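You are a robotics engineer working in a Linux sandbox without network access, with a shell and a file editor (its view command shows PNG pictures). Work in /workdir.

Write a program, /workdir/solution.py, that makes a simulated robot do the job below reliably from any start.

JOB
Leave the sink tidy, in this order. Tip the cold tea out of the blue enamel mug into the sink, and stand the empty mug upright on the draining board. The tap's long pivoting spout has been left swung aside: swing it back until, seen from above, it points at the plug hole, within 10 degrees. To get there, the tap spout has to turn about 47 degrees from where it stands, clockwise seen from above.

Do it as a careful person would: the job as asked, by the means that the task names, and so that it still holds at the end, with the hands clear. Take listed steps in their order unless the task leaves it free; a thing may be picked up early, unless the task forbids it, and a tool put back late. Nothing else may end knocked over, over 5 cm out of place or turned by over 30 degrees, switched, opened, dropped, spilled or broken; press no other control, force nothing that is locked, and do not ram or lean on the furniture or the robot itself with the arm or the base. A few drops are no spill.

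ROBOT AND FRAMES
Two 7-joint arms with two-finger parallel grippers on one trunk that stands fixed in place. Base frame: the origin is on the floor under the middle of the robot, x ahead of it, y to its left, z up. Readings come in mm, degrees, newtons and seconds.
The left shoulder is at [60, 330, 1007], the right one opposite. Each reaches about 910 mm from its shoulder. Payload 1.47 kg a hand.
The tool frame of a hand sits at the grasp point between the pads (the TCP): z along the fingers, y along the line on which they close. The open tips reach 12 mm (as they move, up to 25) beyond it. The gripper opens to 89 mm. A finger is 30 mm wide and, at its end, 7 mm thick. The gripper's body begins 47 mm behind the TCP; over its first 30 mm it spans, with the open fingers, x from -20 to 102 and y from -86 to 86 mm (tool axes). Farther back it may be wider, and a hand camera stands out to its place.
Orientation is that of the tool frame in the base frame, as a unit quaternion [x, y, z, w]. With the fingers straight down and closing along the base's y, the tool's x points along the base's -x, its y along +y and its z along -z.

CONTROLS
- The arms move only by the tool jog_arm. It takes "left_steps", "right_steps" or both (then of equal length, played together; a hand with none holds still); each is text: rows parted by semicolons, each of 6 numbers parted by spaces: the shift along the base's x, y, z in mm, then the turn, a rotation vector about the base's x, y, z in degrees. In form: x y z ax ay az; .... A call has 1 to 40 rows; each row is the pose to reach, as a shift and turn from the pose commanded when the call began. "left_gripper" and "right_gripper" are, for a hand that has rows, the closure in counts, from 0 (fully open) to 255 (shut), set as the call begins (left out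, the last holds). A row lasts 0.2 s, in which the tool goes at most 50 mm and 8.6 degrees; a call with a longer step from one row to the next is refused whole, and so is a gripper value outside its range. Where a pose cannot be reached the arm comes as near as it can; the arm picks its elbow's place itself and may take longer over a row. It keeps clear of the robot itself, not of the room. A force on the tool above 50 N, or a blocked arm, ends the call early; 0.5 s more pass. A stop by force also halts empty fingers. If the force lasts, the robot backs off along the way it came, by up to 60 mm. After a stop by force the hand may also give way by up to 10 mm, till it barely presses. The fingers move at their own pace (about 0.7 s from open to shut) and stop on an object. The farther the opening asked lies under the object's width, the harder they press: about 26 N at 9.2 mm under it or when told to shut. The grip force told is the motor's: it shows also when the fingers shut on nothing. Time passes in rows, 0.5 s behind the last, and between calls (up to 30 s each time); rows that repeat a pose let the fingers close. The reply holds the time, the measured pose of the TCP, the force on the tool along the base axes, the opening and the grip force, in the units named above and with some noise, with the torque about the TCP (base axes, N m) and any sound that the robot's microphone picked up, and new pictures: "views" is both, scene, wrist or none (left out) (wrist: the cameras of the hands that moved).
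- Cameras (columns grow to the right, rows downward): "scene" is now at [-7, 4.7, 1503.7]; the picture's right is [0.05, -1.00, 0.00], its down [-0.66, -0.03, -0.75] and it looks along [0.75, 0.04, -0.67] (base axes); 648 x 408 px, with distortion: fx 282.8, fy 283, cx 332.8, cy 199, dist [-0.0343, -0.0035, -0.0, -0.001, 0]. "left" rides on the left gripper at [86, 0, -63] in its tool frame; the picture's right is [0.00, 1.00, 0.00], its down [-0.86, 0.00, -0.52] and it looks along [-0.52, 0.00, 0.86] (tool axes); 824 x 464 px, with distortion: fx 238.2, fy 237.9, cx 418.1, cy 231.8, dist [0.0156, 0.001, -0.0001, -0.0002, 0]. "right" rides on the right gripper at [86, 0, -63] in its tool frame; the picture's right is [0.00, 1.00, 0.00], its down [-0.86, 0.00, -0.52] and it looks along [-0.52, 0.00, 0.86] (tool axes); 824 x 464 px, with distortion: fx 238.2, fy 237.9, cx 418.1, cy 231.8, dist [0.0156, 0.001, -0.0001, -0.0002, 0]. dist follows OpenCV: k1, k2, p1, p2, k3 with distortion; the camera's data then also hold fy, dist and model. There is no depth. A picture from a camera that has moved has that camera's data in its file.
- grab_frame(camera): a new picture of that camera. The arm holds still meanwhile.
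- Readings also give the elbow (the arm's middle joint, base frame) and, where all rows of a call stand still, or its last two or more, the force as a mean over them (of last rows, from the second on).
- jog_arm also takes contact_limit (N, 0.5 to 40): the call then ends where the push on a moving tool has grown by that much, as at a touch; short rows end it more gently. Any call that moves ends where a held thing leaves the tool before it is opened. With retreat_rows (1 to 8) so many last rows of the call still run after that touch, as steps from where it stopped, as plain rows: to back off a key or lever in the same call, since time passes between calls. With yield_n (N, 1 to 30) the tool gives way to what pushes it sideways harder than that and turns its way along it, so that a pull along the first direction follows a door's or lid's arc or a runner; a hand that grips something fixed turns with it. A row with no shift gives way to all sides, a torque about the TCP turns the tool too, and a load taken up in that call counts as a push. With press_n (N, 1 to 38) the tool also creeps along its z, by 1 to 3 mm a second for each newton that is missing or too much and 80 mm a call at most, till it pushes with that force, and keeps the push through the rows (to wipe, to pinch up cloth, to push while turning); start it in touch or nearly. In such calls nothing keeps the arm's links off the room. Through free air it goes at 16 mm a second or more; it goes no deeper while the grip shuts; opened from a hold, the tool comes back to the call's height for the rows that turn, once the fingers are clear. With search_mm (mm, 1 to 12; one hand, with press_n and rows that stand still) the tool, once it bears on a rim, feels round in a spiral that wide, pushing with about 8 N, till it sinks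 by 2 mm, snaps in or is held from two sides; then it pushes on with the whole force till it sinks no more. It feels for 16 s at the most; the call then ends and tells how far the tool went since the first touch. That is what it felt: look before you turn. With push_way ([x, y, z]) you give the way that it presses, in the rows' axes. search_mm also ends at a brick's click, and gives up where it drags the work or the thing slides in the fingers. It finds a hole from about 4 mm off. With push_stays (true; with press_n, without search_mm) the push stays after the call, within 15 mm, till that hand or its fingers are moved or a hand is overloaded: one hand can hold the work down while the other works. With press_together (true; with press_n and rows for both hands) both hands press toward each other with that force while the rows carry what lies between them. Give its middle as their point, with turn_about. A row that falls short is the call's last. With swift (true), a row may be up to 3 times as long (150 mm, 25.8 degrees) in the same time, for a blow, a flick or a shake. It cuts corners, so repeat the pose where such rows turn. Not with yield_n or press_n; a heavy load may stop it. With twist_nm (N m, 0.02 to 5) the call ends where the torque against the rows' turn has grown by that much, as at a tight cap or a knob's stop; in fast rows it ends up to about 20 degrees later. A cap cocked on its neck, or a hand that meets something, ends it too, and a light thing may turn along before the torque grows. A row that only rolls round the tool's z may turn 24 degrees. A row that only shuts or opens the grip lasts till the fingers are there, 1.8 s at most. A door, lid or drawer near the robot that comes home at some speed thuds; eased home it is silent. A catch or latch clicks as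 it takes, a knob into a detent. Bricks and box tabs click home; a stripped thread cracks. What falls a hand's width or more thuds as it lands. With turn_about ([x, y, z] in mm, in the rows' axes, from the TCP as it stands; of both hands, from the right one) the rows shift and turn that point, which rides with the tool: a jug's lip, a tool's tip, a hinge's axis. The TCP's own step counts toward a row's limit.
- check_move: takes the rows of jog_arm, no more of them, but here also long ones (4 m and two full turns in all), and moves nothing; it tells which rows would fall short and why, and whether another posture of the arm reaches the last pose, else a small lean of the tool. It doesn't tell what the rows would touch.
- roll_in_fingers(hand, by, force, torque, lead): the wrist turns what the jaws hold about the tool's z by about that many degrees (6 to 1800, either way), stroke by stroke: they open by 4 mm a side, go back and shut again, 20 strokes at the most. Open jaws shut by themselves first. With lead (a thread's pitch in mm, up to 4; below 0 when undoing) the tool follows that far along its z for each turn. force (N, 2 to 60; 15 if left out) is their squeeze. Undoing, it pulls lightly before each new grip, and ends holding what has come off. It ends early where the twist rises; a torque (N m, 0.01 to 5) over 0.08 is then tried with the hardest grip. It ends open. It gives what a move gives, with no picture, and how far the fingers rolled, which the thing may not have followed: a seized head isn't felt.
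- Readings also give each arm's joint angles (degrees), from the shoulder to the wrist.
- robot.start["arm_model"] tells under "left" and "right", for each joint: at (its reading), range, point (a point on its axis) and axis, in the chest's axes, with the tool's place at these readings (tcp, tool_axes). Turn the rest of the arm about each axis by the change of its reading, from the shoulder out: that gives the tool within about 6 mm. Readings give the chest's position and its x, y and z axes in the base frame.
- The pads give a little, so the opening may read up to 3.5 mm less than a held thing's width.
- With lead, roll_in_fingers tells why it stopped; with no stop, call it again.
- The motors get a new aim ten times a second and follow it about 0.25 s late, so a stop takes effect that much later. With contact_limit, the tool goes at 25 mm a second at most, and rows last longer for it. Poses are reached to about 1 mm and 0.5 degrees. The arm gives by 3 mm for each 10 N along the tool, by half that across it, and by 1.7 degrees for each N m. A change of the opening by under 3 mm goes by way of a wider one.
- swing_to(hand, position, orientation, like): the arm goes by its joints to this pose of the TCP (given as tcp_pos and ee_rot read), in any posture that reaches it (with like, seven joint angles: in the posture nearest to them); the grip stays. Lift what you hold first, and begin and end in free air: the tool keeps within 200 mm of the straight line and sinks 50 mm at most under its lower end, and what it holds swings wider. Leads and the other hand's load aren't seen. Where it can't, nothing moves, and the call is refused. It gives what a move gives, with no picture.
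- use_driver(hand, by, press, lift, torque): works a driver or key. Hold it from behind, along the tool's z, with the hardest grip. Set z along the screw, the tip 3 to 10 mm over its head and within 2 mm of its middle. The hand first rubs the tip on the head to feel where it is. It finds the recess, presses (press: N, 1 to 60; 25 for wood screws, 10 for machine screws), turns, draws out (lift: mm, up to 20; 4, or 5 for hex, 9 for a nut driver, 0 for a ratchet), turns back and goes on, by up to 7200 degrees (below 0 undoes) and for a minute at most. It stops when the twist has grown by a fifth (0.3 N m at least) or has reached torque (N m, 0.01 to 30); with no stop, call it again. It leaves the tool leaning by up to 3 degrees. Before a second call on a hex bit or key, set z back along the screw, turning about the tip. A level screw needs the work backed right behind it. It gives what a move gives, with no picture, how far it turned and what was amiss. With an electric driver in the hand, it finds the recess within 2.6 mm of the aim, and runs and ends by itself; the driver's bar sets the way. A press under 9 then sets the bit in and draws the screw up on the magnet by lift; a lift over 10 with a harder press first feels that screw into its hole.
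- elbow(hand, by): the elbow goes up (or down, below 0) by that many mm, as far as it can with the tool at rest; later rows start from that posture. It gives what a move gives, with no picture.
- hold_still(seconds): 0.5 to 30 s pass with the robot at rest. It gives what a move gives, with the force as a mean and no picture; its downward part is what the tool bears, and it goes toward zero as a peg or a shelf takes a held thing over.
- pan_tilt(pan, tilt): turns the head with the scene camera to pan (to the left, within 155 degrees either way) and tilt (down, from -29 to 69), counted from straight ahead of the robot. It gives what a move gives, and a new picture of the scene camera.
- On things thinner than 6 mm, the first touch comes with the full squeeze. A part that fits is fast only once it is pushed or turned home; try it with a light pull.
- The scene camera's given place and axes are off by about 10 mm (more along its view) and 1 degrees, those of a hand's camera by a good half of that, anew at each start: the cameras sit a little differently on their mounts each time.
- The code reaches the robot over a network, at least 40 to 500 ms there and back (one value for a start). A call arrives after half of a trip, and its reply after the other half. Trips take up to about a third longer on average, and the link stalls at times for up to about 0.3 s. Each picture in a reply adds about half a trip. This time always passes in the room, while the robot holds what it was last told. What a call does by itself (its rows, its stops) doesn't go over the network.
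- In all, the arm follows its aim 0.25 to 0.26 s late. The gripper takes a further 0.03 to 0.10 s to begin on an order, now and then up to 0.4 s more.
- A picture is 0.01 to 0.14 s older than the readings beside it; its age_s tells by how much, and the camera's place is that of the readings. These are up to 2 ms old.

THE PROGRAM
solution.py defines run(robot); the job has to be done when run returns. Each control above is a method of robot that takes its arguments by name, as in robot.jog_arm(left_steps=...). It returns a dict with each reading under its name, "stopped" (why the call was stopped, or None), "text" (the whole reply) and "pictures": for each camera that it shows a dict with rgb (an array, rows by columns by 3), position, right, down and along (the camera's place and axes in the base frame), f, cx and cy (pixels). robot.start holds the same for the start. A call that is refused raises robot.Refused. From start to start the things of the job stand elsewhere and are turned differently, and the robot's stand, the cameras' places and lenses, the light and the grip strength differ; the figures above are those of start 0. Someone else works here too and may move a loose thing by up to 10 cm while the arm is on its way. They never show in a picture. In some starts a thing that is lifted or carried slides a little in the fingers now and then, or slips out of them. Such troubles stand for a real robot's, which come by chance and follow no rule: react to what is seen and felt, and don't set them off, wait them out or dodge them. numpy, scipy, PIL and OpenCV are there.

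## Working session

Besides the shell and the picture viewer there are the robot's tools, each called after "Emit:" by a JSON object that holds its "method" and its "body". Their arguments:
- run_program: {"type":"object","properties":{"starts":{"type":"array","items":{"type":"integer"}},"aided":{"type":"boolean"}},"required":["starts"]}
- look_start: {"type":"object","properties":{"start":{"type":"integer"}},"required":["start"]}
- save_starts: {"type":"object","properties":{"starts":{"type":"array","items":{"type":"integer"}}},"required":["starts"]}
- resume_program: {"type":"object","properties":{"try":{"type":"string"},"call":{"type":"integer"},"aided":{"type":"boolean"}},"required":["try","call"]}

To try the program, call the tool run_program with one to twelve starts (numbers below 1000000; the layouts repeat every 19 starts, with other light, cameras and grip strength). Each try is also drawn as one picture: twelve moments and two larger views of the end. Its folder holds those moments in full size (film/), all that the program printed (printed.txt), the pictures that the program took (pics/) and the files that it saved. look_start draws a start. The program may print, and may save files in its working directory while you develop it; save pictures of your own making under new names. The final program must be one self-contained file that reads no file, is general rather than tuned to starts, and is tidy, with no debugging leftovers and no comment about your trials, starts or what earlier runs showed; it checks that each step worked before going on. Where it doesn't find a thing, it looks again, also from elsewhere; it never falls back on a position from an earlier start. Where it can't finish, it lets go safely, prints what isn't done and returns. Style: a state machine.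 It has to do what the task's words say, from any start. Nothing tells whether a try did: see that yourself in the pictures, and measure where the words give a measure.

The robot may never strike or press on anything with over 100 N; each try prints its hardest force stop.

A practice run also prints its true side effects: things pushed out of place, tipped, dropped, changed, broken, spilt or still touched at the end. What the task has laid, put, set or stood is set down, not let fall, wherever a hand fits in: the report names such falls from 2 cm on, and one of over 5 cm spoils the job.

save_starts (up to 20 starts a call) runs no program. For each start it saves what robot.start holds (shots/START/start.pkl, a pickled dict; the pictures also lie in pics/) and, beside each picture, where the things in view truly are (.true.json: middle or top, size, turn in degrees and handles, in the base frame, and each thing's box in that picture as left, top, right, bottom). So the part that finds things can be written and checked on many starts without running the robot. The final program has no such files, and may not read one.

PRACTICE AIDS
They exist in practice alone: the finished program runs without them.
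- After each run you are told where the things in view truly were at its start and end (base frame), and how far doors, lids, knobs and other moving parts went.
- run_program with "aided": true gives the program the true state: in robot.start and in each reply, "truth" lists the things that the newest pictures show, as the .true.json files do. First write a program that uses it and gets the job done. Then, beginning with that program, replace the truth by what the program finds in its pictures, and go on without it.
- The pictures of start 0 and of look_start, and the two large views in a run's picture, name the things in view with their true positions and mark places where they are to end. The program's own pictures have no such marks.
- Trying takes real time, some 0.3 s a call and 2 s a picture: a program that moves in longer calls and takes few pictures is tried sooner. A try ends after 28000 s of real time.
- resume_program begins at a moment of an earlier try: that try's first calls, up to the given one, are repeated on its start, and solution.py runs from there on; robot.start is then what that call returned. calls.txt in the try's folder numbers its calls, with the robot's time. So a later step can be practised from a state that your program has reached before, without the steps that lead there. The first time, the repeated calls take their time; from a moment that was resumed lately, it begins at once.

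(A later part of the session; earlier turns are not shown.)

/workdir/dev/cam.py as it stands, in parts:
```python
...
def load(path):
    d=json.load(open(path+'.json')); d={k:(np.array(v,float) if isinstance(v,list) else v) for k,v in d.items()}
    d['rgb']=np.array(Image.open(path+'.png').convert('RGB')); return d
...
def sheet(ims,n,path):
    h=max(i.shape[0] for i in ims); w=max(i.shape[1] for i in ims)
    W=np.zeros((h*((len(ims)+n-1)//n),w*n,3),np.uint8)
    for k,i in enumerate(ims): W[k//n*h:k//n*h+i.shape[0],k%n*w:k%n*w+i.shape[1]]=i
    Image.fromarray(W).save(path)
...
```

Emit:
{"method": "run_program", "body": {"starts": [2,4,9,10,11,12], "aided": true}}

```text
start 2: the program ran to its end; ended at 109 s after 57 calls; force stops 0; side effects: none; picture: runs/008_start2/film.png
truly, at the start (base frame, mm): enamel mug middle [483.0, 250.0, 680.0], turned 3.0 degrees; steel sink middle [647.0, 25.0, 762.0], turned -90.0 degrees; draining board top [575.0, -305.0, 794.0], turned -90.0 degrees; tap spout middle [745.0, 42.0, 961.0], turned to 40.0 degrees (shut 0.0, open 40.0)
truly, at the end (base frame, mm): enamel mug middle [581.0, -319.0, 834.0], turned -73.0 degrees; steel sink middle [647.0, 25.0, 762.0], turned -90.0 degrees; draining board top [575.0, -305.0, 794.0], turned -90.0 degrees; tap spout middle [757.0, 107.0, 961.0], turned to -5.8 degrees (shut 0.0, open 40.0)
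truly, parts that move: tap spout turns from 0 (shut) to 40 (open) degrees: 40 at the start, -5.8 to 40 on the way, -5.8 at the end; tap lever turns from 0 (shut) to 80 (open) degrees: -0 at the start, -0 to -0 on the way, -0 at the end; stickered sink door turns from 0 (shut) to 88 (open) degrees: 0 at the start, 0 to 0 on the way, 0 at the end; centre sink door turns from 0 (shut) to 100 (open) degrees: 0 at the start, 0 to 0 on the way, 0 at the end; sink drawer slides from 0 (shut) to 330 (open) mm: 0 at the start, 0 to 0 on the way, 0 at the end; hand gel pump slides from 0 (shut) to 12 (open) mm: -0 at the start, -0 to -0 on the way, -0 at the end; foam soap pump slides from 0 (shut) to 14 (open) mm: -0 at the start, -0 to -0 on the way, -0 at the end
SUMMARY [('right', 10), ('lifted', 1), ('upright', 1), ('tipped', 116), ('back', 2), ('over', 2), ('placed', 0)] widths [8.3, 8.0, 8.0, 8.0, 8.0, 8.0, 8.0, 8.0, 8.0, 8.0, 8.0, 8.0, 8.0, 8.0, 8.0, 8.0, 8.0, 8.0]

start 4: the program ran to its end; ended at 96 s after 57 calls; force stops 0; side effects: none; picture: runs/008_start4/film.png
truly, at the start (base frame, mm): enamel mug middle [480.0, 143.0, 680.0], turned 175.0 degrees; steel sink middle [597.0, -25.0, 762.0], turned -90.0 degrees; draining board top [525.0, -355.0, 794.0], turned -90.0 degrees; tap spout middle [695.0, -8.0, 961.0], turned to 40.0 degrees (shut 0.0, open 40.0)
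truly, at the end (base frame, mm): enamel mug middle [482.0, -285.0, 834.0], turned 168.0 degrees; steel sink middle [597.0, -25.0, 762.0], turned -90.0 degrees; draining board top [525.0, -355.0, 794.0], turned -90.0 degrees; tap spout middle [707.0, 57.0, 961.0], turned to -5.6 degrees (shut 0.0, open 40.0); hand gel pump middle [814.0, -379.0, 1019.0], slid to -0.0 (shut 0.0, open 12.0)
truly, parts that move: tap spout turns from 0 (shut) to 40 (open) degrees: 40 at the start, -5.6 to 40 on the way, -5.6 at the end; hand gel pump slides from 0 (shut) to 12 (open) mm: -0 at the start, -0 to -0 on the way, -0 at the end; tap lever turns from 0 (shut) to 80 (open) degrees: -0 at the start, -0 to -0 on the way, -0 at the end; stickered sink door turns from 0 (shut) to 88 (open) degrees: 0 at the start, 0 to 0 on the way, 0 at the end; sink drawer slides from 0 (shut) to 330 (open) mm: 0 at the start, 0 to 0 on the way, 0 at the end; foam soap pump slides from 0 (shut) to 14 (open) mm: -0 at the start, -0 to -0 on the way, -0 at the end
SUMMARY [('left', 20), ('lifted', 1), ('upright', 1), ('tipped', 112), ('back', 8), ('over', 7), ('placed', 0)] widths [9.9, 9.9, 9.9, 9.9, 9.9, 8.7, 8.7, 8.7, 8.7, 8.4, 8.4, 8.4, 8.4, 8.4, 8.4, 8.4, 8.4, 8.4]

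start 9: the program ran to its end; ended at 98 s after 56 calls; force stops 0; side effects: none; picture: runs/008_start9/film.png
truly, at the start (base frame, mm): enamel mug middle [629.0, 50.0, 680.0], turned 14.0 degrees; steel sink middle [647.0, 25.0, 762.0], turned -90.0 degrees; draining board top [575.0, -305.0, 794.0], turned -90.0 degrees; tap spout middle [745.0, 42.0, 961.0], turned to 40.0 degrees (shut 0.0, open 40.0)
truly, at the end (base frame, mm): enamel mug middle [590.0, -241.0, 834.0], turned -18.0 degrees; steel sink middle [647.0, 25.0, 762.0], turned -90.0 degrees; draining board top [575.0, -305.0, 794.0], turned -90.0 degrees; tap spout middle [757.0, 107.0, 961.0], turned to -6.0 degrees (shut 0.0, open 40.0)
truly, parts that move: tap spout turns from 0 (shut) to 40 (open) degrees: 40 at the start, -6 to 40 on the way, -6 at the end; tap lever turns from 0 (shut) to 80 (open) degrees: -0 at the start, -0 to -0 on the way, -0 at the end; sink drawer slides from 0 (shut) to 330 (open) mm: 0 at the start, 0 to 0 on the way, 0 at the end; centre sink door turns from 0 (shut) to 100 (open) degrees: 0 at the start, 0 to 0 on the way, 0 at the end; hand gel pump slides from 0 (shut) to 12 (open) mm: -0 at the start, -0 to -0 on the way, -0 at the end; foam soap pump slides from 0 (shut) to 14 (open) mm: -0 at the start, -0 to -0 on the way, -0 at the end
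SUMMARY [('left', 20), ('lifted', 1), ('upright', 1), ('tipped', 116), ('back', 1), ('over', 1), ('placed', 0)] widths [9.5, 9.5, 9.5, 9.5, 9.5, 9.5, 9.5, 9.5, 9.5, 9.5, 9.5, 9.5, 9.5, 9.5, 9.5, 9.5, 9.5]

start 10: the program ran to its end; ended at 121 s after 58 calls; force stops 0; side effects: none; picture: runs/008_start10/film.png
truly, at the start (base frame, mm): enamel mug middle [539.0, 13.0, 680.0], turned -165.0 degrees; steel sink middle [697.0, 25.0, 762.0], turned -90.0 degrees; draining board top [625.0, -305.0, 794.0], turned -90.0 degrees; tap spout middle [795.0, 42.0, 961.0], turned to 40.0 degrees (shut 0.0, open 40.0)
truly, at the end (base frame, mm): enamel mug middle [547.0, -245.0, 834.0], turned -154.0 degrees; steel sink middle [697.0, 25.0, 762.0], turned -90.0 degrees; draining board top [625.0, -305.0, 794.0], turned -90.0 degrees; tap spout middle [807.0, 108.0, 961.0], turned to -6.2 degrees (shut 0.0, open 40.0)
truly, parts that move: tap spout turns from 0 (shut) to 40 (open) degrees: 40 at the start, -6.2 to 40.1 on the way, -6.2 at the end; tap lever turns from 0 (shut) to 80 (open) degrees: -0 at the start, -0 to -0 on the way, -0 at the end; sink drawer slides from 0 (shut) to 330 (open) mm: 0 at the start, 0 to 0 on the way, 0 at the end; centre sink door turns from 0 (shut) to 100 (open) degrees: 0 at the start, 0 to 0 on the way, 0 at the end; hand gel pump slides from 0 (shut) to 12 (open) mm: -0 at the start, -0 to -0 on the way, -0 at the end; foam soap pump slides from 0 (shut) to 14 (open) mm: -0 at the start, -0 to -0 on the way, -0 at the end
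SUMMARY [('left', 20), ('lifted', 1), ('upright', 0), ('tipped', 114), ('back', 2), ('over', 12), ('placed', 0)] widths [9.2, 9.2, 9.2, 9.2, 9.2, 9.2, 9.2, 9.1, 9.1, 9.1, 9.1, 9.1, 9.1, 9.1, 9.1, 8.2, 8.2, 7.7, 7.7]

start 11: the program ran to its end; ended at 97 s after 57 calls; force stops 0; side effects: none; picture: runs/008_start11/film.png
truly, at the start (base frame, mm): enamel mug middle [763.0, 194.0, 680.0], turned 72.0 degrees; steel sink middle [647.0, 75.0, 762.0], turned -90.0 degrees; draining board top [575.0, -255.0, 794.0], turned -90.0 degrees; tap spout middle [745.0, 92.0, 961.0], turned to 40.0 degrees (shut 0.0, open 40.0)
truly, at the end (base frame, mm): enamel mug middle [597.0, -264.0, 834.0], turned 20.0 degrees; steel sink middle [647.0, 75.0, 762.0], turned -90.0 degrees; draining board top [575.0, -255.0, 794.0], turned -90.0 degrees; tap spout middle [757.0, 158.0, 961.0], turned to -5.9 degrees (shut 0.0, open 40.0)
truly, parts that move: tap spout turns from 0 (shut) to 40 (open) degrees: 40 at the start, -5.9 to 40 on the way, -5.9 at the end; tap lever turns from 0 (shut) to 80 (open) degrees: -0 at the start, -0 to -0 on the way, -0 at the end; sink drawer slides from 0 (shut) to 330 (open) mm: 0 at the start, 0 to 0 on the way, 0 at the end; hand gel pump slides from 0 (shut) to 12 (open) mm: -0 at the start, -0 to -0 on the way, -0 at the end; foam soap pump slides from 0 (shut) to 14 (open) mm: -0 at the start, -0 to -0 on the way, -0 at the end
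SUMMARY [('left', 30), ('lifted', 1), ('upright', 9), ('tipped', 115), ('back', 13), ('over', 15), ('placed', 0)] widths [11.3, 11.3, 11.3, 10.0, 10.0, 10.0, 10.0, 10.0, 10.0, 9.9, 9.9, 9.9, 9.9, 9.9, 9.9, 9.3, 9.3, 9.3]

start 12: the program ran to its end; ended at 98 s after 58 calls; force stops 0; side effects: none; picture: runs/008_start12/film.png
truly, at the start (base frame, mm): enamel mug middle [519.0, 118.0, 680.0], turned 164.0 degrees; steel sink middle [647.0, 75.0, 762.0], turned -90.0 degrees; draining board top [575.0, -255.0, 794.0], turned -90.0 degrees; tap spout middle [745.0, 92.0, 961.0], turned to 40.0 degrees (shut 0.0, open 40.0)
truly, at the end (base frame, mm): enamel mug middle [529.0, -249.0, 834.0], turned 151.0 degrees; steel sink middle [647.0, 75.0, 762.0], turned -90.0 degrees; draining board top [575.0, -255.0, 794.0], turned -90.0 degrees; tap spout middle [757.0, 157.0, 961.0], turned to -5.6 degrees (shut 0.0, open 40.0)
truly, parts that move: tap spout turns from 0 (shut) to 40 (open) degrees: 40 at the start, -5.6 to 40 on the way, -5.6 at the end; tap lever turns from 0 (shut) to 80 (open) degrees: -0 at the start, -0 to -0 on the way, -0 at the end; sink drawer slides from 0 (shut) to 330 (open) mm: 0 at the start, 0 to 0 on the way, 0 at the end; centre sink door turns from 0 (shut) to 100 (open) degrees: 0 at the start, 0 to 0 on the way, 0 at the end; hand gel pump slides from 0 (shut) to 12 (open) mm: -0 at the start, -0 to -0 on the way, -0 at the end; foam soap pump slides from 0 (shut) to 14 (open) mm: -0 at the start, -0 to -0 on the way, -0 at the end
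SUMMARY [('left', 20), ('lifted', 2), ('upright', 1), ('tipped', 116), ('back', 1), ('over', 1), ('placed', 0)] widths [9.2, 9.2, 9.2, 9.2, 9.2, 9.0, 9.3, 9.3, 9.3, 9.3, 9.3, 9.3, 9.3, 9.3, 9.3, 9.3, 9.3, 9.3, 9.3]
```

Emit:
{"method": "run_program", "body": {"starts": [13,14,15,16,17,18,19,20,22,24], "aided": true}}

```text
start 13: the program ran to its end; ended at 112 s after 58 calls; force stops 0; side effects: none; picture: runs/009_start13/film.png
truly, at the start (base frame, mm): enamel mug middle [672.0, 5.0, 680.0], turned -21.0 degrees; steel sink middle [697.0, 75.0, 762.0], turned -90.0 degrees; draining board top [625.0, -255.0, 794.0], turned -90.0 degrees; tap spout middle [795.0, 92.0, 961.0], turned to 40.0 degrees (shut 0.0, open 40.0)
truly, at the end (base frame, mm): enamel mug middle [641.0, -228.0, 834.0], turned -27.0 degrees; steel sink middle [697.0, 75.0, 762.0], turned -90.0 degrees; draining board top [625.0, -255.0, 794.0], turned -90.0 degrees; tap spout middle [807.0, 157.0, 961.0], turned to -5.6 degrees (shut 0.0, open 40.0)
truly, parts that move: tap spout turns from 0 (shut) to 40 (open) degrees: 40 at the start, -5.6 to 40 on the way, -5.6 at the end; tap lever turns from 0 (shut) to 80 (open) degrees: -0 at the start, -0 to -0 on the way, -0 at the end; sink drawer slides from 0 (shut) to 330 (open) mm: 0 at the start, 0 to 0 on the way, 0 at the end; centre sink door turns from 0 (shut) to 100 (open) degrees: 0 at the start, 0 to 0 on the way, 0 at the end; hand gel pump slides from 0 (shut) to 12 (open) mm: -0 at the start, -0 to -0 on the way, -0 at the end; foam soap pump slides from 0 (shut) to 14 (open) mm: -0 at the start, -0 to -0 on the way, -0 at the end
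SUMMARY [('left', 30), ('lifted', 1), ('upright', 0), ('tipped', 115), ('back', 0), ('over', 0), ('placed', 0)] widths [11.4, 11.4, 11.4, 11.4, 11.4, 11.4, 11.4, 11.4, 11.4, 11.4, 11.4, 11.4, 11.4, 11.4, 11.4, 11.4, 11.4, 11.4, 11.4]

start 14: the program ran to its end; ended at 120 s after 58 calls; force stops 0; side effects: none; picture: runs/009_start14/film.png
truly, at the start (base frame, mm): enamel mug middle [781.0, 109.0, 680.0], turned -169.0 degrees; steel sink middle [697.0, 25.0, 762.0], turned -90.0 degrees; draining board top [625.0, -305.0, 794.0], turned -90.0 degrees; tap spout middle [795.0, 42.0, 961.0], turned to 40.0 degrees (shut 0.0, open 40.0)
truly, at the end (base frame, mm): enamel mug middle [555.0, -267.0, 834.0], turned 143.0 degrees; steel sink middle [697.0, 25.0, 762.0], turned -90.0 degrees; draining board top [625.0, -305.0, 794.0], turned -90.0 degrees; tap spout middle [807.0, 107.0, 961.0], turned to -5.8 degrees (shut 0.0, open 40.0)
truly, parts that move: tap spout turns from 0 (shut) to 40 (open) degrees: 40 at the start, -5.8 to 40 on the way, -5.8 at the end; tap lever turns from 0 (shut) to 80 (open) degrees: -0 at the start, -0 to -0 on the way, -0 at the end; sink drawer slides from 0 (shut) to 330 (open) mm: 0 at the start, 0 to 0 on the way, 0 at the end; hand gel pump slides from 0 (shut) to 12 (open) mm: -0 at the start, -0 to -0 on the way, -0 at the end; foam soap pump slides from 0 (shut) to 14 (open) mm: -0 at the start, -0 to -0 on the way, -0 at the end
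SUMMARY [('left', 30), ('lifted', 2), ('upright', 7), ('tipped', 112), ('back', 11), ('over', 16), ('placed', 0)] widths [10.0, 10.0, 10.0, 10.0, 10.5, 10.5, 10.5, 9.8, 9.8, 9.8, 9.8, 9.8, 9.8, 9.8, 9.8, 9.2, 9.2, 9.2, 9.2]

start 15: the program ran to its end; ended at 98 s after 56 calls; force stops 0; side effects: none; picture: runs/009_start15/film.png
truly, at the start (base frame, mm): enamel mug middle [726.0, 160.0, 680.0], turned -64.0 degrees; steel sink middle [597.0, 25.0, 762.0], turned -90.0 degrees; draining board top [525.0, -305.0, 794.0], turned -90.0 degrees; tap spout middle [695.0, 42.0, 961.0], turned to 40.0 degrees (shut 0.0, open 40.0)
truly, at the end (base frame, mm): enamel mug middle [527.0, -289.0, 834.0], turned -94.0 degrees; steel sink middle [597.0, 25.0, 762.0], turned -90.0 degrees; draining board top [525.0, -305.0, 794.0], turned -90.0 degrees; tap spout middle [707.0, 108.0, 961.0], turned to -5.9 degrees (shut 0.0, open 40.0)
truly, parts that move: tap spout turns from 0 (shut) to 40 (open) degrees: 40 at the start, -5.9 to 40 on the way, -5.9 at the end; tap lever turns from 0 (shut) to 80 (open) degrees: -0 at the start, -0 to -0 on the way, -0 at the end; sink drawer slides from 0 (shut) to 330 (open) mm: 0 at the start, 0 to 0 on the way, 0 at the end; hand gel pump slides from 0 (shut) to 12 (open) mm: -0 at the start, -0 to -0 on the way, -0 at the end; foam soap pump slides from 0 (shut) to 14 (open) mm: -0 at the start, -0 to -0 on the way, -0 at the end
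SUMMARY [('left', 20), ('lifted', 2), ('upright', 1), ('tipped', 114), ('back', 5), ('over', 7), ('placed', 0)] widths [10.0, 10.0, 10.0, 10.0, 10.0, 9.1, 9.1, 9.1, 9.1, 9.1, 9.1, 9.1, 9.1, 9.1, 9.1, 8.8, 8.8]

start 16: the program ran to its end; ended at 97 s after 55 calls; force stops 0; side effects: none; picture: runs/009_start16/film.png
truly, at the start (base frame, mm): enamel mug middle [627.0, 71.0, 680.0], turned 127.0 degrees; steel sink middle [647.0, -25.0, 762.0], turned -90.0 degrees; draining board top [575.0, -355.0, 794.0], turned -90.0 degrees; tap spout middle [745.0, -8.0, 961.0], turned to 40.0 degrees (shut 0.0, open 40.0)
truly, at the end (base frame, mm): enamel mug middle [510.0, -284.0, 834.0], turned 69.0 degrees; steel sink middle [647.0, -25.0, 762.0], turned -90.0 degrees; draining board top [575.0, -355.0, 794.0], turned -90.0 degrees; tap spout middle [757.0, 57.0, 961.0], turned to -5.8 degrees (shut 0.0, open 40.0)
truly, parts that move: tap spout turns from 0 (shut) to 40 (open) degrees: 40 at the start, -5.8 to 40 on the way, -5.8 at the end; tap lever turns from 0 (shut) to 80 (open) degrees: -0 at the start, -0 to -0 on the way, -0 at the end; sink drawer slides from 0 (shut) to 330 (open) mm: 0 at the start, 0 to 0 on the way, 0 at the end; centre sink door turns from 0 (shut) to 100 (open) degrees: 0 at the start, 0 to 0 on the way, 0 at the end; hand gel pump slides from 0 (shut) to 12 (open) mm: -0 at the start, -0 to -0 on the way, -0 at the end; foam soap pump slides from 0 (shut) to 14 (open) mm: -0 at the start, -0 to -0 on the way, -0 at the end
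SHORT [ 0.6  1.4 -6. ] [-0.2  0.4 -0. ]
SUMMARY [('left', 20), ('lifted', 5), ('upright', 7), ('tipped', 120), ('back', 8), ('over', 11), ('placed', 0)] widths [9.6, 8.9, 8.9, 8.8, 8.8, 8.8, 8.8, 9.0, 8.6, 8.6, 8.6, 8.6, 8.6, 8.6, 8.6, 8.6]

start 17: the program ran to its end; ended at 101 s after 56 calls; force stops 0; side effects: none; picture: runs/009_start17/film.png
truly, at the start (base frame, mm): enamel mug middle [651.0, 275.0, 680.0], turned 100.0 degrees; steel sink middle [647.0, 25.0, 762.0], turned -90.0 degrees; draining board top [575.0, -305.0, 794.0], turned -90.0 degrees; tap spout middle [745.0, 42.0, 961.0], turned to 40.0 degrees (shut 0.0, open 40.0)
truly, at the end (base frame, mm): enamel mug middle [588.0, -229.0, 834.0], turned 41.0 degrees; steel sink middle [647.0, 25.0, 762.0], turned -90.0 degrees; draining board top [575.0, -305.0, 794.0], turned -90.0 degrees; tap spout middle [757.0, 108.0, 961.0], turned to -6.0 degrees (shut 0.0, open 40.0)
truly, parts that move: tap spout turns from 0 (shut) to 40 (open) degrees: 40 at the start, -6 to 40 on the way, -6 at the end; tap lever turns from 0 (shut) to 80 (open) degrees: -0 at the start, -0 to -0 on the way, -0 at the end; sink drawer slides from 0 (shut) to 330 (open) mm: 0 at the start, 0 to 0 on the way, 0 at the end; hand gel pump slides from 0 (shut) to 12 (open) mm: -0 at the start, -0 to -0 on the way, -0 at the end; foam soap pump slides from 0 (shut) to 14 (open) mm: -0 at the start, -0 to -0 on the way, -0 at the end
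SUMMARY [('left', 20), ('lifted', 1), ('upright', 1), ('tipped', 116), ('back', 1), ('over', 1), ('placed', 0)] widths [8.9, 8.9, 8.9, 8.9, 8.9, 8.9, 8.9, 8.9, 8.9, 8.9, 8.9, 8.9, 8.9, 8.9, 8.9, 8.9, 8.9]

start 18: the program ran to its end; ended at 90 s after 56 calls; force stops 0; side effects: none; picture: runs/009_start18/film.png
truly, at the start (base frame, mm): enamel mug middle [699.0, 184.0, 680.0], turned -4.0 degrees; steel sink middle [647.0, -25.0, 762.0], turned -90.0 degrees; draining board top [575.0, -355.0, 794.0], turned -90.0 degrees; tap spout middle [745.0, -8.0, 961.0], turned to 40.0 degrees (shut 0.0, open 40.0)
truly, at the end (base frame, mm): enamel mug middle [514.0, -300.0, 834.0], turned -54.0 degrees; steel sink middle [647.0, -25.0, 762.0], turned -90.0 degrees; draining board top [575.0, -355.0, 794.0], turned -90.0 degrees; tap spout middle [757.0, 57.0, 961.0], turned to -5.9 degrees (shut 0.0, open 40.0)
truly, parts that move: tap spout turns from 0 (shut) to 40 (open) degrees: 40 at the start, -5.9 to 40 on the way, -5.9 at the end; tap lever turns from 0 (shut) to 80 (open) degrees: -0 at the start, -0 to -0 on the way, -0 at the end; sink drawer slides from 0 (shut) to 330 (open) mm: 0 at the start, 0 to 0 on the way, 0 at the end; hand gel pump slides from 0 (shut) to 12 (open) mm: -0 at the start, -0 to -0 on the way, -0 at the end; foam soap pump slides from 0 (shut) to 14 (open) mm: -0 at the start, -0 to -0 on the way, -0 at the end
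SUMMARY [('left', 20), ('lifted', 1), ('upright', 1), ('tipped', 116), ('back', 2), ('over', 1), ('placed', 0)] widths [10.0, 10.0, 10.0, 10.0, 10.0, 10.0, 10.0, 10.0, 10.0, 10.0, 10.0, 10.0, 10.0, 10.0, 10.0, 10.0, 10.0]

start 19: the program ran to its end; ended at 101 s after 58 calls; force stops 0; side effects: none; picture: runs/009_start19/film.png
truly, at the start (base frame, mm): enamel mug middle [737.0, 24.0, 680.0], turned -168.0 degrees; steel sink middle [647.0, 25.0, 762.0], turned -90.0 degrees; draining board top [575.0, -305.0, 794.0], turned -90.0 degrees; tap spout middle [745.0, 42.0, 961.0], turned to 40.0 degrees (shut 0.0, open 40.0)
truly, at the end (base frame, mm): enamel mug middle [566.0, -271.0, 834.0], turned 170.0 degrees; steel sink middle [647.0, 25.0, 762.0], turned -90.0 degrees; draining board top [575.0, -305.0, 794.0], turned -90.0 degrees; tap spout middle [757.0, 108.0, 961.0], turned to -6.0 degrees (shut 0.0, open 40.0)
truly, parts that move: tap spout turns from 0 (shut) to 40 (open) degrees: 40 at the start, -6 to 40 on the way, -6 at the end; tap lever turns from 0 (shut) to 80 (open) degrees: -0 at the start, -0 to -0 on the way, -0 at the end; sink drawer slides from 0 (shut) to 330 (open) mm: 0 at the start, 0 to 0 on the way, 0 at the end; hand gel pump slides from 0 (shut) to 12 (open) mm: -0 at the start, -0 to -0 on the way, -0 at the end; foam soap pump slides from 0 (shut) to 14 (open) mm: -0 at the start, -0 to -0 on the way, -0 at the end
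SUMMARY [('left', 30), ('lifted', 1), ('upright', 1), ('tipped', 115), ('back', 1), ('over', 8), ('placed', 0)] widths [11.2, 11.2, 11.2, 11.2, 11.2, 11.2, 11.2, 11.2, 11.2, 11.2, 11.2, 11.2, 11.2, 11.2, 9.8, 9.8, 9.8, 9.1, 9.1]

start 20: the program ran to its end; ended at 97 s after 57 calls; force stops 0; side effects: none; picture: runs/009_start20/film.png
truly, at the start (base frame, mm): enamel mug middle [678.0, 94.0, 680.0], turned -14.0 degrees; steel sink middle [647.0, 75.0, 762.0], turned -90.0 degrees; draining board top [575.0, -255.0, 794.0], turned -90.0 degrees; tap spout middle [745.0, 92.0, 961.0], turned to 40.0 degrees (shut 0.0, open 40.0)
truly, at the end (base frame, mm): enamel mug middle [587.0, -231.0, 834.0], turned -40.0 degrees; steel sink middle [647.0, 75.0, 762.0], turned -90.0 degrees; draining board top [575.0, -255.0, 794.0], turned -90.0 degrees; tap spout middle [757.0, 157.0, 961.0], turned to -5.6 degrees (shut 0.0, open 40.0)
truly, parts that move: tap spout turns from 0 (shut) to 40 (open) degrees: 40 at the start, -5.6 to 40 on the way, -5.6 at the end; tap lever turns from 0 (shut) to 80 (open) degrees: -0 at the start, -0 to -0 on the way, -0 at the end; sink drawer slides from 0 (shut) to 330 (open) mm: 0 at the start, 0 to 0 on the way, 0 at the end; hand gel pump slides from 0 (shut) to 12 (open) mm: -0 at the start, -0 to -0 on the way, -0 at the end; foam soap pump slides from 0 (shut) to 14 (open) mm: -0 at the start, -0 to -0 on the way, -0 at the end
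SUMMARY [('left', 20), ('lifted', 1), ('upright', 1), ('tipped', 116), ('back', 1), ('over', 4), ('placed', 0)] widths [9.0, 9.0, 9.0, 9.0, 9.0, 9.0, 9.0, 9.0, 9.0, 9.0, 9.0, 9.0, 9.0, 9.0, 9.0, 8.6, 8.6, 8.6]

start 22: the program ran to its end; ended at 112 s after 58 calls; force stops 0; side effects: none; picture: runs/009_start22/film.png
truly, at the start (base frame, mm): enamel mug middle [553.0, 11.0, 680.0], turned 69.0 degrees; steel sink middle [597.0, 25.0, 762.0], turned -90.0 degrees; draining board top [525.0, -305.0, 794.0], turned -90.0 degrees; tap spout middle [695.0, 42.0, 961.0], turned to 40.0 degrees (shut 0.0, open 40.0)
truly, at the end (base frame, mm): enamel mug middle [540.0, -295.0, 834.0], turned 39.0 degrees; steel sink middle [597.0, 25.0, 762.0], turned -90.0 degrees; draining board top [525.0, -305.0, 794.0], turned -90.0 degrees; tap spout middle [707.0, 108.0, 961.0], turned to -6.0 degrees (shut 0.0, open 40.0)
truly, parts that move: tap spout turns from 0 (shut) to 40 (open) degrees: 40 at the start, -6 to 40.1 on the way, -6 at the end; tap lever turns from 0 (shut) to 80 (open) degrees: -0 at the start, -0 to -0 on the way, -0 at the end; sink drawer slides from 0 (shut) to 330 (open) mm: 0 at the start, 0 to 0 on the way, 0 at the end; centre sink door turns from 0 (shut) to 100 (open) degrees: 0 at the start, 0 to 0 on the way, 0 at the end; hand gel pump slides from 0 (shut) to 12 (open) mm: -0 at the start, -0 to -0 on the way, -0 at the end; foam soap pump slides from 0 (shut) to 14 (open) mm: -0 at the start, -0 to -0 on the way, -0 at the end
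SUMMARY [('right', 20), ('lifted', 1), ('upright', 0), ('tipped', 115), ('back', 0), ('over', 4), ('placed', 0)] widths [9.0, 9.0, 9.0, 9.0, 9.0, 9.0, 9.0, 9.0, 9.0, 9.0, 9.0, 9.0, 9.0, 9.0, 9.0, 9.0, 8.3, 8.3, 8.3]

start 24: the program ran to its end; ended at 99 s after 58 calls; force stops 0; side effects: none; picture: runs/009_start24/film.png
truly, at the start (base frame, mm): enamel mug middle [597.0, -73.0, 680.0], turned -59.0 degrees; steel sink middle [647.0, -25.0, 762.0], turned -90.0 degrees; draining board top [575.0, -355.0, 794.0], turned -90.0 degrees; tap spout middle [745.0, -8.0, 961.0], turned to 40.0 degrees (shut 0.0, open 40.0)
truly, at the end (base frame, mm): enamel mug middle [580.0, -371.0, 834.0], turned -82.0 degrees; steel sink middle [647.0, -25.0, 762.0], turned -90.0 degrees; draining board top [575.0, -355.0, 794.0], turned -90.0 degrees; tap spout middle [756.0, 57.0, 961.0], turned to -5.4 degrees (shut 0.0, open 40.0)
truly, parts that move: tap spout turns from 0 (shut) to 40 (open) degrees: 40 at the start, -5.4 to 40 on the way, -5.4 at the end; tap lever turns from 0 (shut) to 80 (open) degrees: -0 at the start, -0 to -0 on the way, -0 at the end; sink drawer slides from 0 (shut) to 330 (open) mm: 0 at the start, 0 to 0 on the way, 0 at the end; centre sink door turns from 0 (shut) to 100 (open) degrees: 0 at the start, 0 to 0 on the way, 0 at the end; hand gel pump slides from 0 (shut) to 12 (open) mm: -0 at the start, -0 to -0 on the way, -0 at the end; foam soap pump slides from 0 (shut) to 14 (open) mm: -0 at the start, -0 to -0 on the way, -0 at the end
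SUMMARY [('right', 20), ('lifted', 1), ('upright', 1), ('tipped', 116), ('back', 3), ('over', 8), ('placed', 0)] widths [9.8, 9.8, 9.8, 9.8, 9.8, 9.8, 9.4, 10.0, 9.6, 9.6, 10.0, 9.6, 9.6, 9.6, 8.8, 8.8, 8.8, 8.1, 8.1]
```

```bash
cd /workdir/runs; ls 008_start2; df -h /workdir | tail -1; du -sh .
```

```text
calls.txt
film
film.png
log.txt
pics
printed.txt
shots.pkl
solution.py
/dev/vda        252G  2.0G   80G   3% /
530M	.
```

```bash
cd /workdir/runs; cut -c1-170 009_start16/log.txt | sed -n 8,45p; cd ../dev; cat > data.py <<'E'
import pickle,glob,cv2,numpy as np
def shots(run):
    out=pickle.load(open(f'/workdir/runs/{run}/shots.pkl','rb'))
    for s in out:
        s['pic']['rgb']=cv2.imdecode(s['pic']['rgb'],1); s['truth']={t['name']:t for t in s['truth']}; s['run']=run
    return out
RUNS=sorted(p.split('/')[-2] for p in glob.glob('/workdir/runs/00[89]*/shots.pkl'))
def pick(ss,tag,cam=None): return [s for s in ss if s['tag']==tag and (cam is None or s['camera']==cam)]
E
python3 -c "
from data import *; from cam import sheet
ims=[]
for r in RUNS[:12:3]:
    ss=shots(r); ims+=[cv2.resize(s['pic']['rgb'],None,fx=.75 if s['camera']!='scene' else .9,fy=.75 if s['camera']!='scene' else .9,interpolation=cv2.INTER_AREA) for s in pick(ss,'survey')]
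sheet(ims,3,'/tmp/s.png'); print([(s['tag'],s['camera']) for s in ss]); print({k:(v if k!='rgb' else v.shape) for k,v in ss[1]['pic'].items()})"
```

```text
16.5 move [592.3, 37.9, 796.3] F [0.4, -0.2, 0.2] [0.04, 0.0, 0.01] w 46.7 0.1 None []
   look hover [627.0, 71.0, 680.0] 127.0 0 [[593.0, 116.0, 691.0]]
18.6 move [604.4, 32.3, 751.2] F [-0.6, 1.0, 0.0] [0.03, 0.0, -0.01] w 46.7 0.0 None []
   look near [627.0, 71.0, 680.0] 127.0 0 [[593.0, 116.0, 691.0]]
22.1 move [623.3, 24.3, 700.0] F [0.1, 0.6, -0.1] [0.03, -0.01, -0.01] w 46.7 0.0 None []
   look at [627.0, 71.0, 680.0] 127.0 0 [[593.0, 116.0, 691.0]]
23.7 grip [623.3, 24.6, 699.9] F [0.37, -0.23, 0.33] [0.09, -0.06, -0.01] w 9.6 28.0 None []
25.8 move [621.6, 25.3, 726.4] F [0.6, 0.8, 1.0] [0.26, -0.17, -0.05] w 8.9 28.1 None []
27.9 hold [621.6, 25.2, 726.4] F [0.91, 0.75, 2.62] [0.3, -0.13, -0.02] w 8.9 28.0 None []
   look lifted [630.0, 69.0, 682.0] 125.0 5 [[598.0, 116.0, 690.0]]
31.4 move [538.7, 54.4, 768.5] F [-0.5, 0.5, -2.1] [-0.08, -0.01, 0.02] w 8.8 27.7 None []
   look upright [524.0, 94.0, 722.0] 156.0 7 [[472.0, 119.0, 727.0]]
34.3 pour [541.0, 59.5, 827.6] F [-0.6, -0.6, -2.5] [0.01, -0.07, -0.01] w 8.8 28.2 None []
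37.1 pour [563.2, 111.6, 864.9] F [0.1, 0.3, -1.5] [0.05, -0.04, 0.01] w 8.8 27.9 None []
38.8 pour [570.3, 134.5, 865.8] F [-0.2, 0.8, -1.9] [0.08, -0.06, 0.04] w 8.8 28.1 None []
40.9 hold [570.5, 134.2, 866.1] F [-0.05, 0.13, -1.37] [0.05, -0.07, 0.01] w 9.0 27.7 None []
   look tipped [523.0, 94.0, 857.0] 163.0 120 [[471.0, 120.0, 851.0]]
43.9 move [548.5, 75.9, 847.3] F [0.2, 0.4, -0.8] [0.03, -0.05, 0.02] w 8.6 27.7 None []
46.8 move [537.1, 50.3, 777.0] F [-0.2, 0.7, -1.9] [-0.05, 0.06, -0.01] w 8.6 28.2 None []
47.8 move [539.5, 54.5, 769.8] F [0.6, 0.7, -1.1] [-0.06, 0.01, 0.01] w 8.6 27.6 None []
50.0 hold [539.5, 53.8, 770.2] F [0.11, -0.04, -1.4] [-0.07, 0.01, 0.0] w 8.6 27.9 None []
   look back [527.0, 94.0, 723.0] 155.0 8 [[475.0, 119.0, 726.0]]
53.4 move [528.3, 1.0, 895.5] F [0.4, 0.0, -1.6] [-0.06, 0.02, 0.04] w 8.6 27.9 None []
56.1 move [490.9, -195.8, 894.6] F [0.8, -0.2, -0.9] [0.01, 0.05, 0.02] w 8.6 28.2 None []
58.1 move [470.8, -299.2, 885.0] F [-0.5, -0.2, 4.9] [0.21, -0.12, 0.05] w 8.6 28.2 None []
   look over [510.0, -281.0, 837.0] 78.0 11 [[521.0, -224.0, 836.0]]
59.8 move [470.8, -299.0, 885.1] F [0.1, 0.2, 0.1] [0.04, -0.01, -0.04] w 8.6 28.4 stopped in row 4 (left hand): the force on the tool changed by as much as was asked; th
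61.1 grip [470.9, -297.9, 884.3] F [-0.02, -0.07, 0.09] [-0.02, 0.03, -0.03] w 46.7 0.0 None []
64.1 move [457.8, -265.0, 988.6] F [-1.1, 0.0, 0.7] [0.02, 0.0, -0.01] w 46.7 0.0 None []
   look placed [510.0, -284.0, 834.0] 69.0 0 [[530.0, -231.0, 845.0]]
66.5 move [420.3, -264.7, 1119.6] F [0.6, -0.5, 0.5] [-0.01, -0.03, -0.04] w 46.7 0.1 None []
69.1 park [399.7, 440.0, 1160.2] F [-0.3, 0.1, 0.3] [0.0, 0.0, 0.02] w 46.7 0.1 None []
73.3 move [630.4, 49.0, 1070.1] F [0.1, 0.1, -0.1] [-0.03, -0.02, -0.01] w 53.8 0.0 None []
   look spoutview [510.0, -284.0, 834.0] 69.0 0 [[530.0, -231.0, 845.0]]
75.6 move [706.2, -16.2, 1046.3] F [0.0, -1.3, -0.1] [-0.01, 0.0, -0.02] w 53.5 0.0 None []
   look spoutabove [510.0, -284.0, 834.0] 69.0 0 [[530.0, -231.0, 845.0]]
80.1 move [706.9, -17.2, 966.7] F [0.5, -0.8, 0.4] [0.01, 0.0, 0.01] w 53.5 0.2 None []
81.4 grip [706.6, -17.3, 966.8] F [-0.04, 0.22, -0.1] [0.04, -0.02, 0.03] w 18.0 0.1 None []
[('survey', 'scene'), ('survey', 'left'), ('survey', 'right'), ('entry', 'left'), ('hover', 'left'), ('near', 'left'), ('at', 'left'), ('lifted', 'left'), ('upright', 'left'), ('tipped', 'left'), ('back', 'left'), ('over', 'left'), ('placed', 'left'), ('spoutview', 'left'), ('spoutabove', 'left'), ('spoutabove2', 'left'), ('spoutview2', 'left'), ('end', 'scene'), ('end', 'left'), ('end', 'right')]
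{'position': array([ 423.1,  428.8, 1262.8]), 'right': array([-4.21e-01, -9.07e-01,  1.00e-04]), 'down': array([-0.8962,  0.416 , -0.1539]), 'along': array([ 0.1395, -0.0649, -0.9881]), 'f': 238.2, 'cx': 418.1, 'cy': 231.8, 'fy': 237.9, 'dist': array([ 0.0156,  0.001 , -0.0001, -0.0002,  0.    ]), 'model': 'radial', 'age_s': 0.043, 'rgb': (464, 824, 3)}
```

View /tmp/s.png

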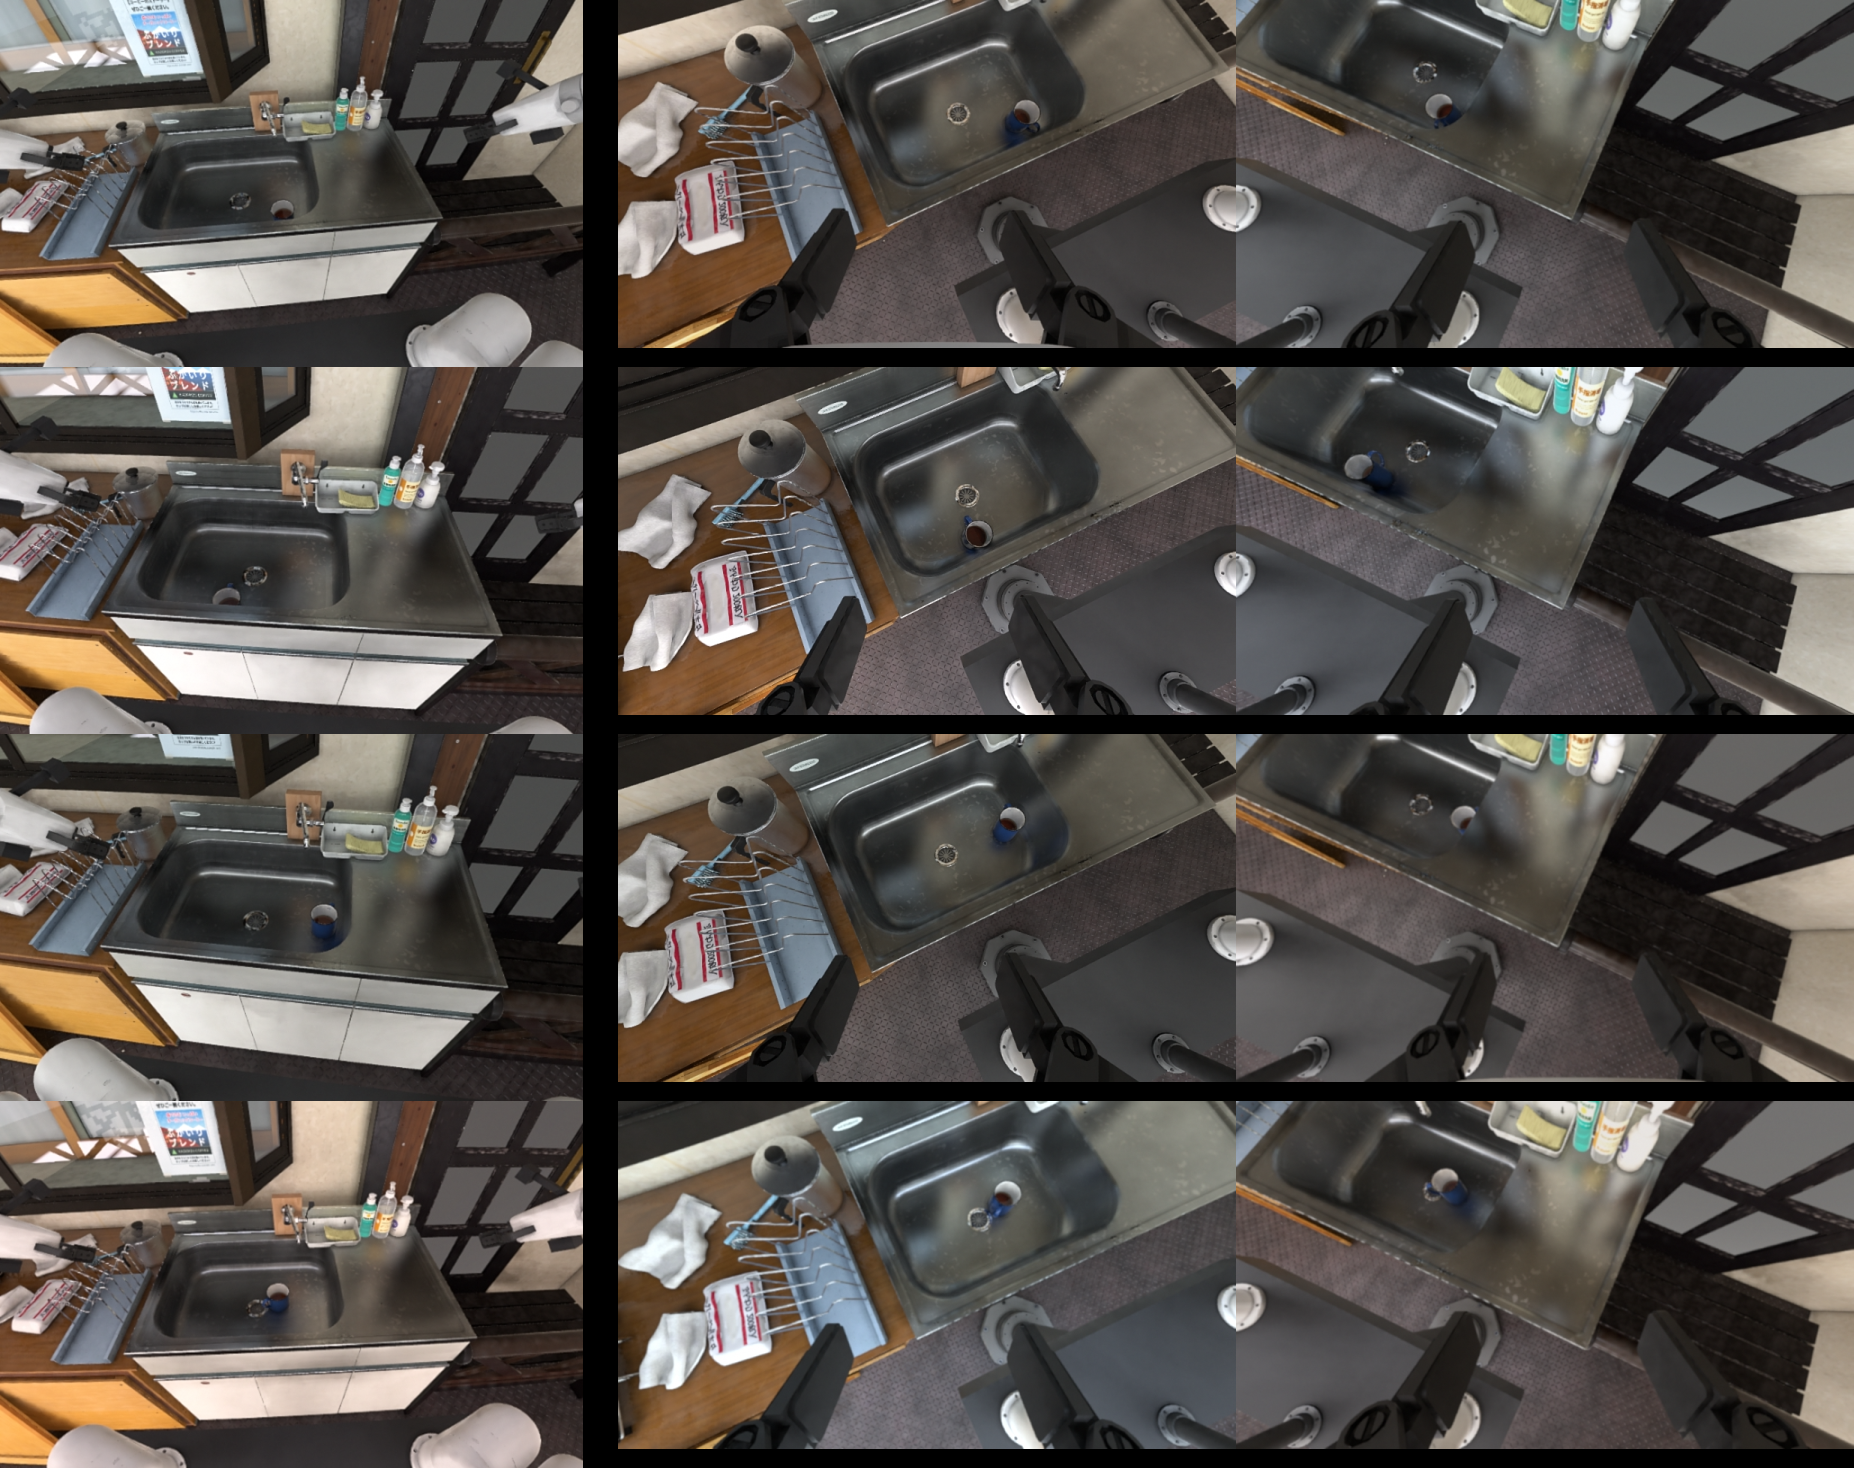

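```bash
cd /workdir/dev; python3 -c "
from data import *
np.set_printoptions(precision=0,suppress=True)
for r in RUNS:
    ss=shots(r); o=[]; c0=None
    for s in ss:
        if s['tag'] in('at','lifted','upright','tipped','back','over'):
            m=s['truth']['enamel mug']; T=np.linalg.inv(s['tool']); c=T[:3,:3]@m['centre']+T[:3,3]
            if c0 is None: c0=c
            else: o.append(str(c-c0))
    print(r,*o)
"
python3 -c "
from data import *; from cam import sheet
ims=[]
for r in ['009_start16','009_start14']:
    ss=shots(r); ims+=[s['pic']['rgb'][60:,230:700] for s in ss if s['tag'] in('at','lifted','tipped','over')]
for r in ['009_start16','008_start2']:
    ss=shots(r); ims+=[s['pic']['rgb'][:404,180:650] for s in ss if s['tag'].startswith('spout')]
sheet(ims,4,'/tmp/s.png')"
```

```text
008_start10 [2. 0. 1.] [ 1. -0.  1.] [ 2. -0.  2.] [2. 0. 2.] [ 2. -1.  5.]
008_start11 [4. 1. 1.] [-1.  2. 24.] [-1.  2. 23.] [ 1.  2. 25.] [ 2.  2. 25.]
008_start12 [4. 1. 1.] [4. 1. 2.] [5. 1. 1.] [4. 1. 2.] [5. 2. 1.]
008_start2 [-0. -1.  1.] [ 0. -1.  1.] [ 0. -1.  1.] [-1. -1.  1.] [-1. -1.  1.]
008_start4 [3. 2. 1.] [2. 1. 1.] [4. 3. 3.] [5. 2. 3.] [3. 3. 4.]
008_start9 [ 0. -0. -0.] [0. 0. 0.] [0. 0. 0.] [ 1. -0.  1.] [0. 1. 1.]
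009_start13 [ 2. -1.  0.] [ 2. -1. -0.] [ 2. -0. -0.] [ 1. -0.  0.] [ 1. -0.  1.]
009_start14 [ 2. -0.  1.] [-2. -1. 11.] [ 1. -1. 11.] [ 0. -1. 12.] [ 1. -1. 13.]
009_start15 [1. 1. 1.] [1. 1. 1.] [ 3. -0.  1.] [ 3. -0.  1.] [ 3. -1.  0.]
009_start16 [-3.  1. 25.] [-4.  3. 27.] [-4.  3. 27.] [-2.  3. 28.] [ 2.  2. 31.]
009_start17 [2. 0. 1.] [3. 1. 1.] [2. 0. 1.] [2. 0. 2.] [ 2. -0.  1.]
009_start18 [1. 1. 1.] [0. 0. 1.] [0. 0. 1.] [ 0. -0.  0.] [1. 0. 1.]
009_start19 [4. 0. 1.] [ 3. -1.  2.] [4. 0. 2.] [4. 0. 1.] [6. 0. 1.]
009_start20 [ 1. -0. -0.] [ 2. -0. -0.] [ 1. -0. -0.] [ 1. -0.  0.] [ 4.  1. -0.]
009_start22 [2. 0. 1.] [ 1.  1. -0.] [2. 1. 1.] [1. 1. 0.] [ 3.  1. -0.]
009_start24 [2. 0. 1.] [1. 0. 2.] [2. 1. 2.] [2. 0. 2.] [2. 1. 2.]
```

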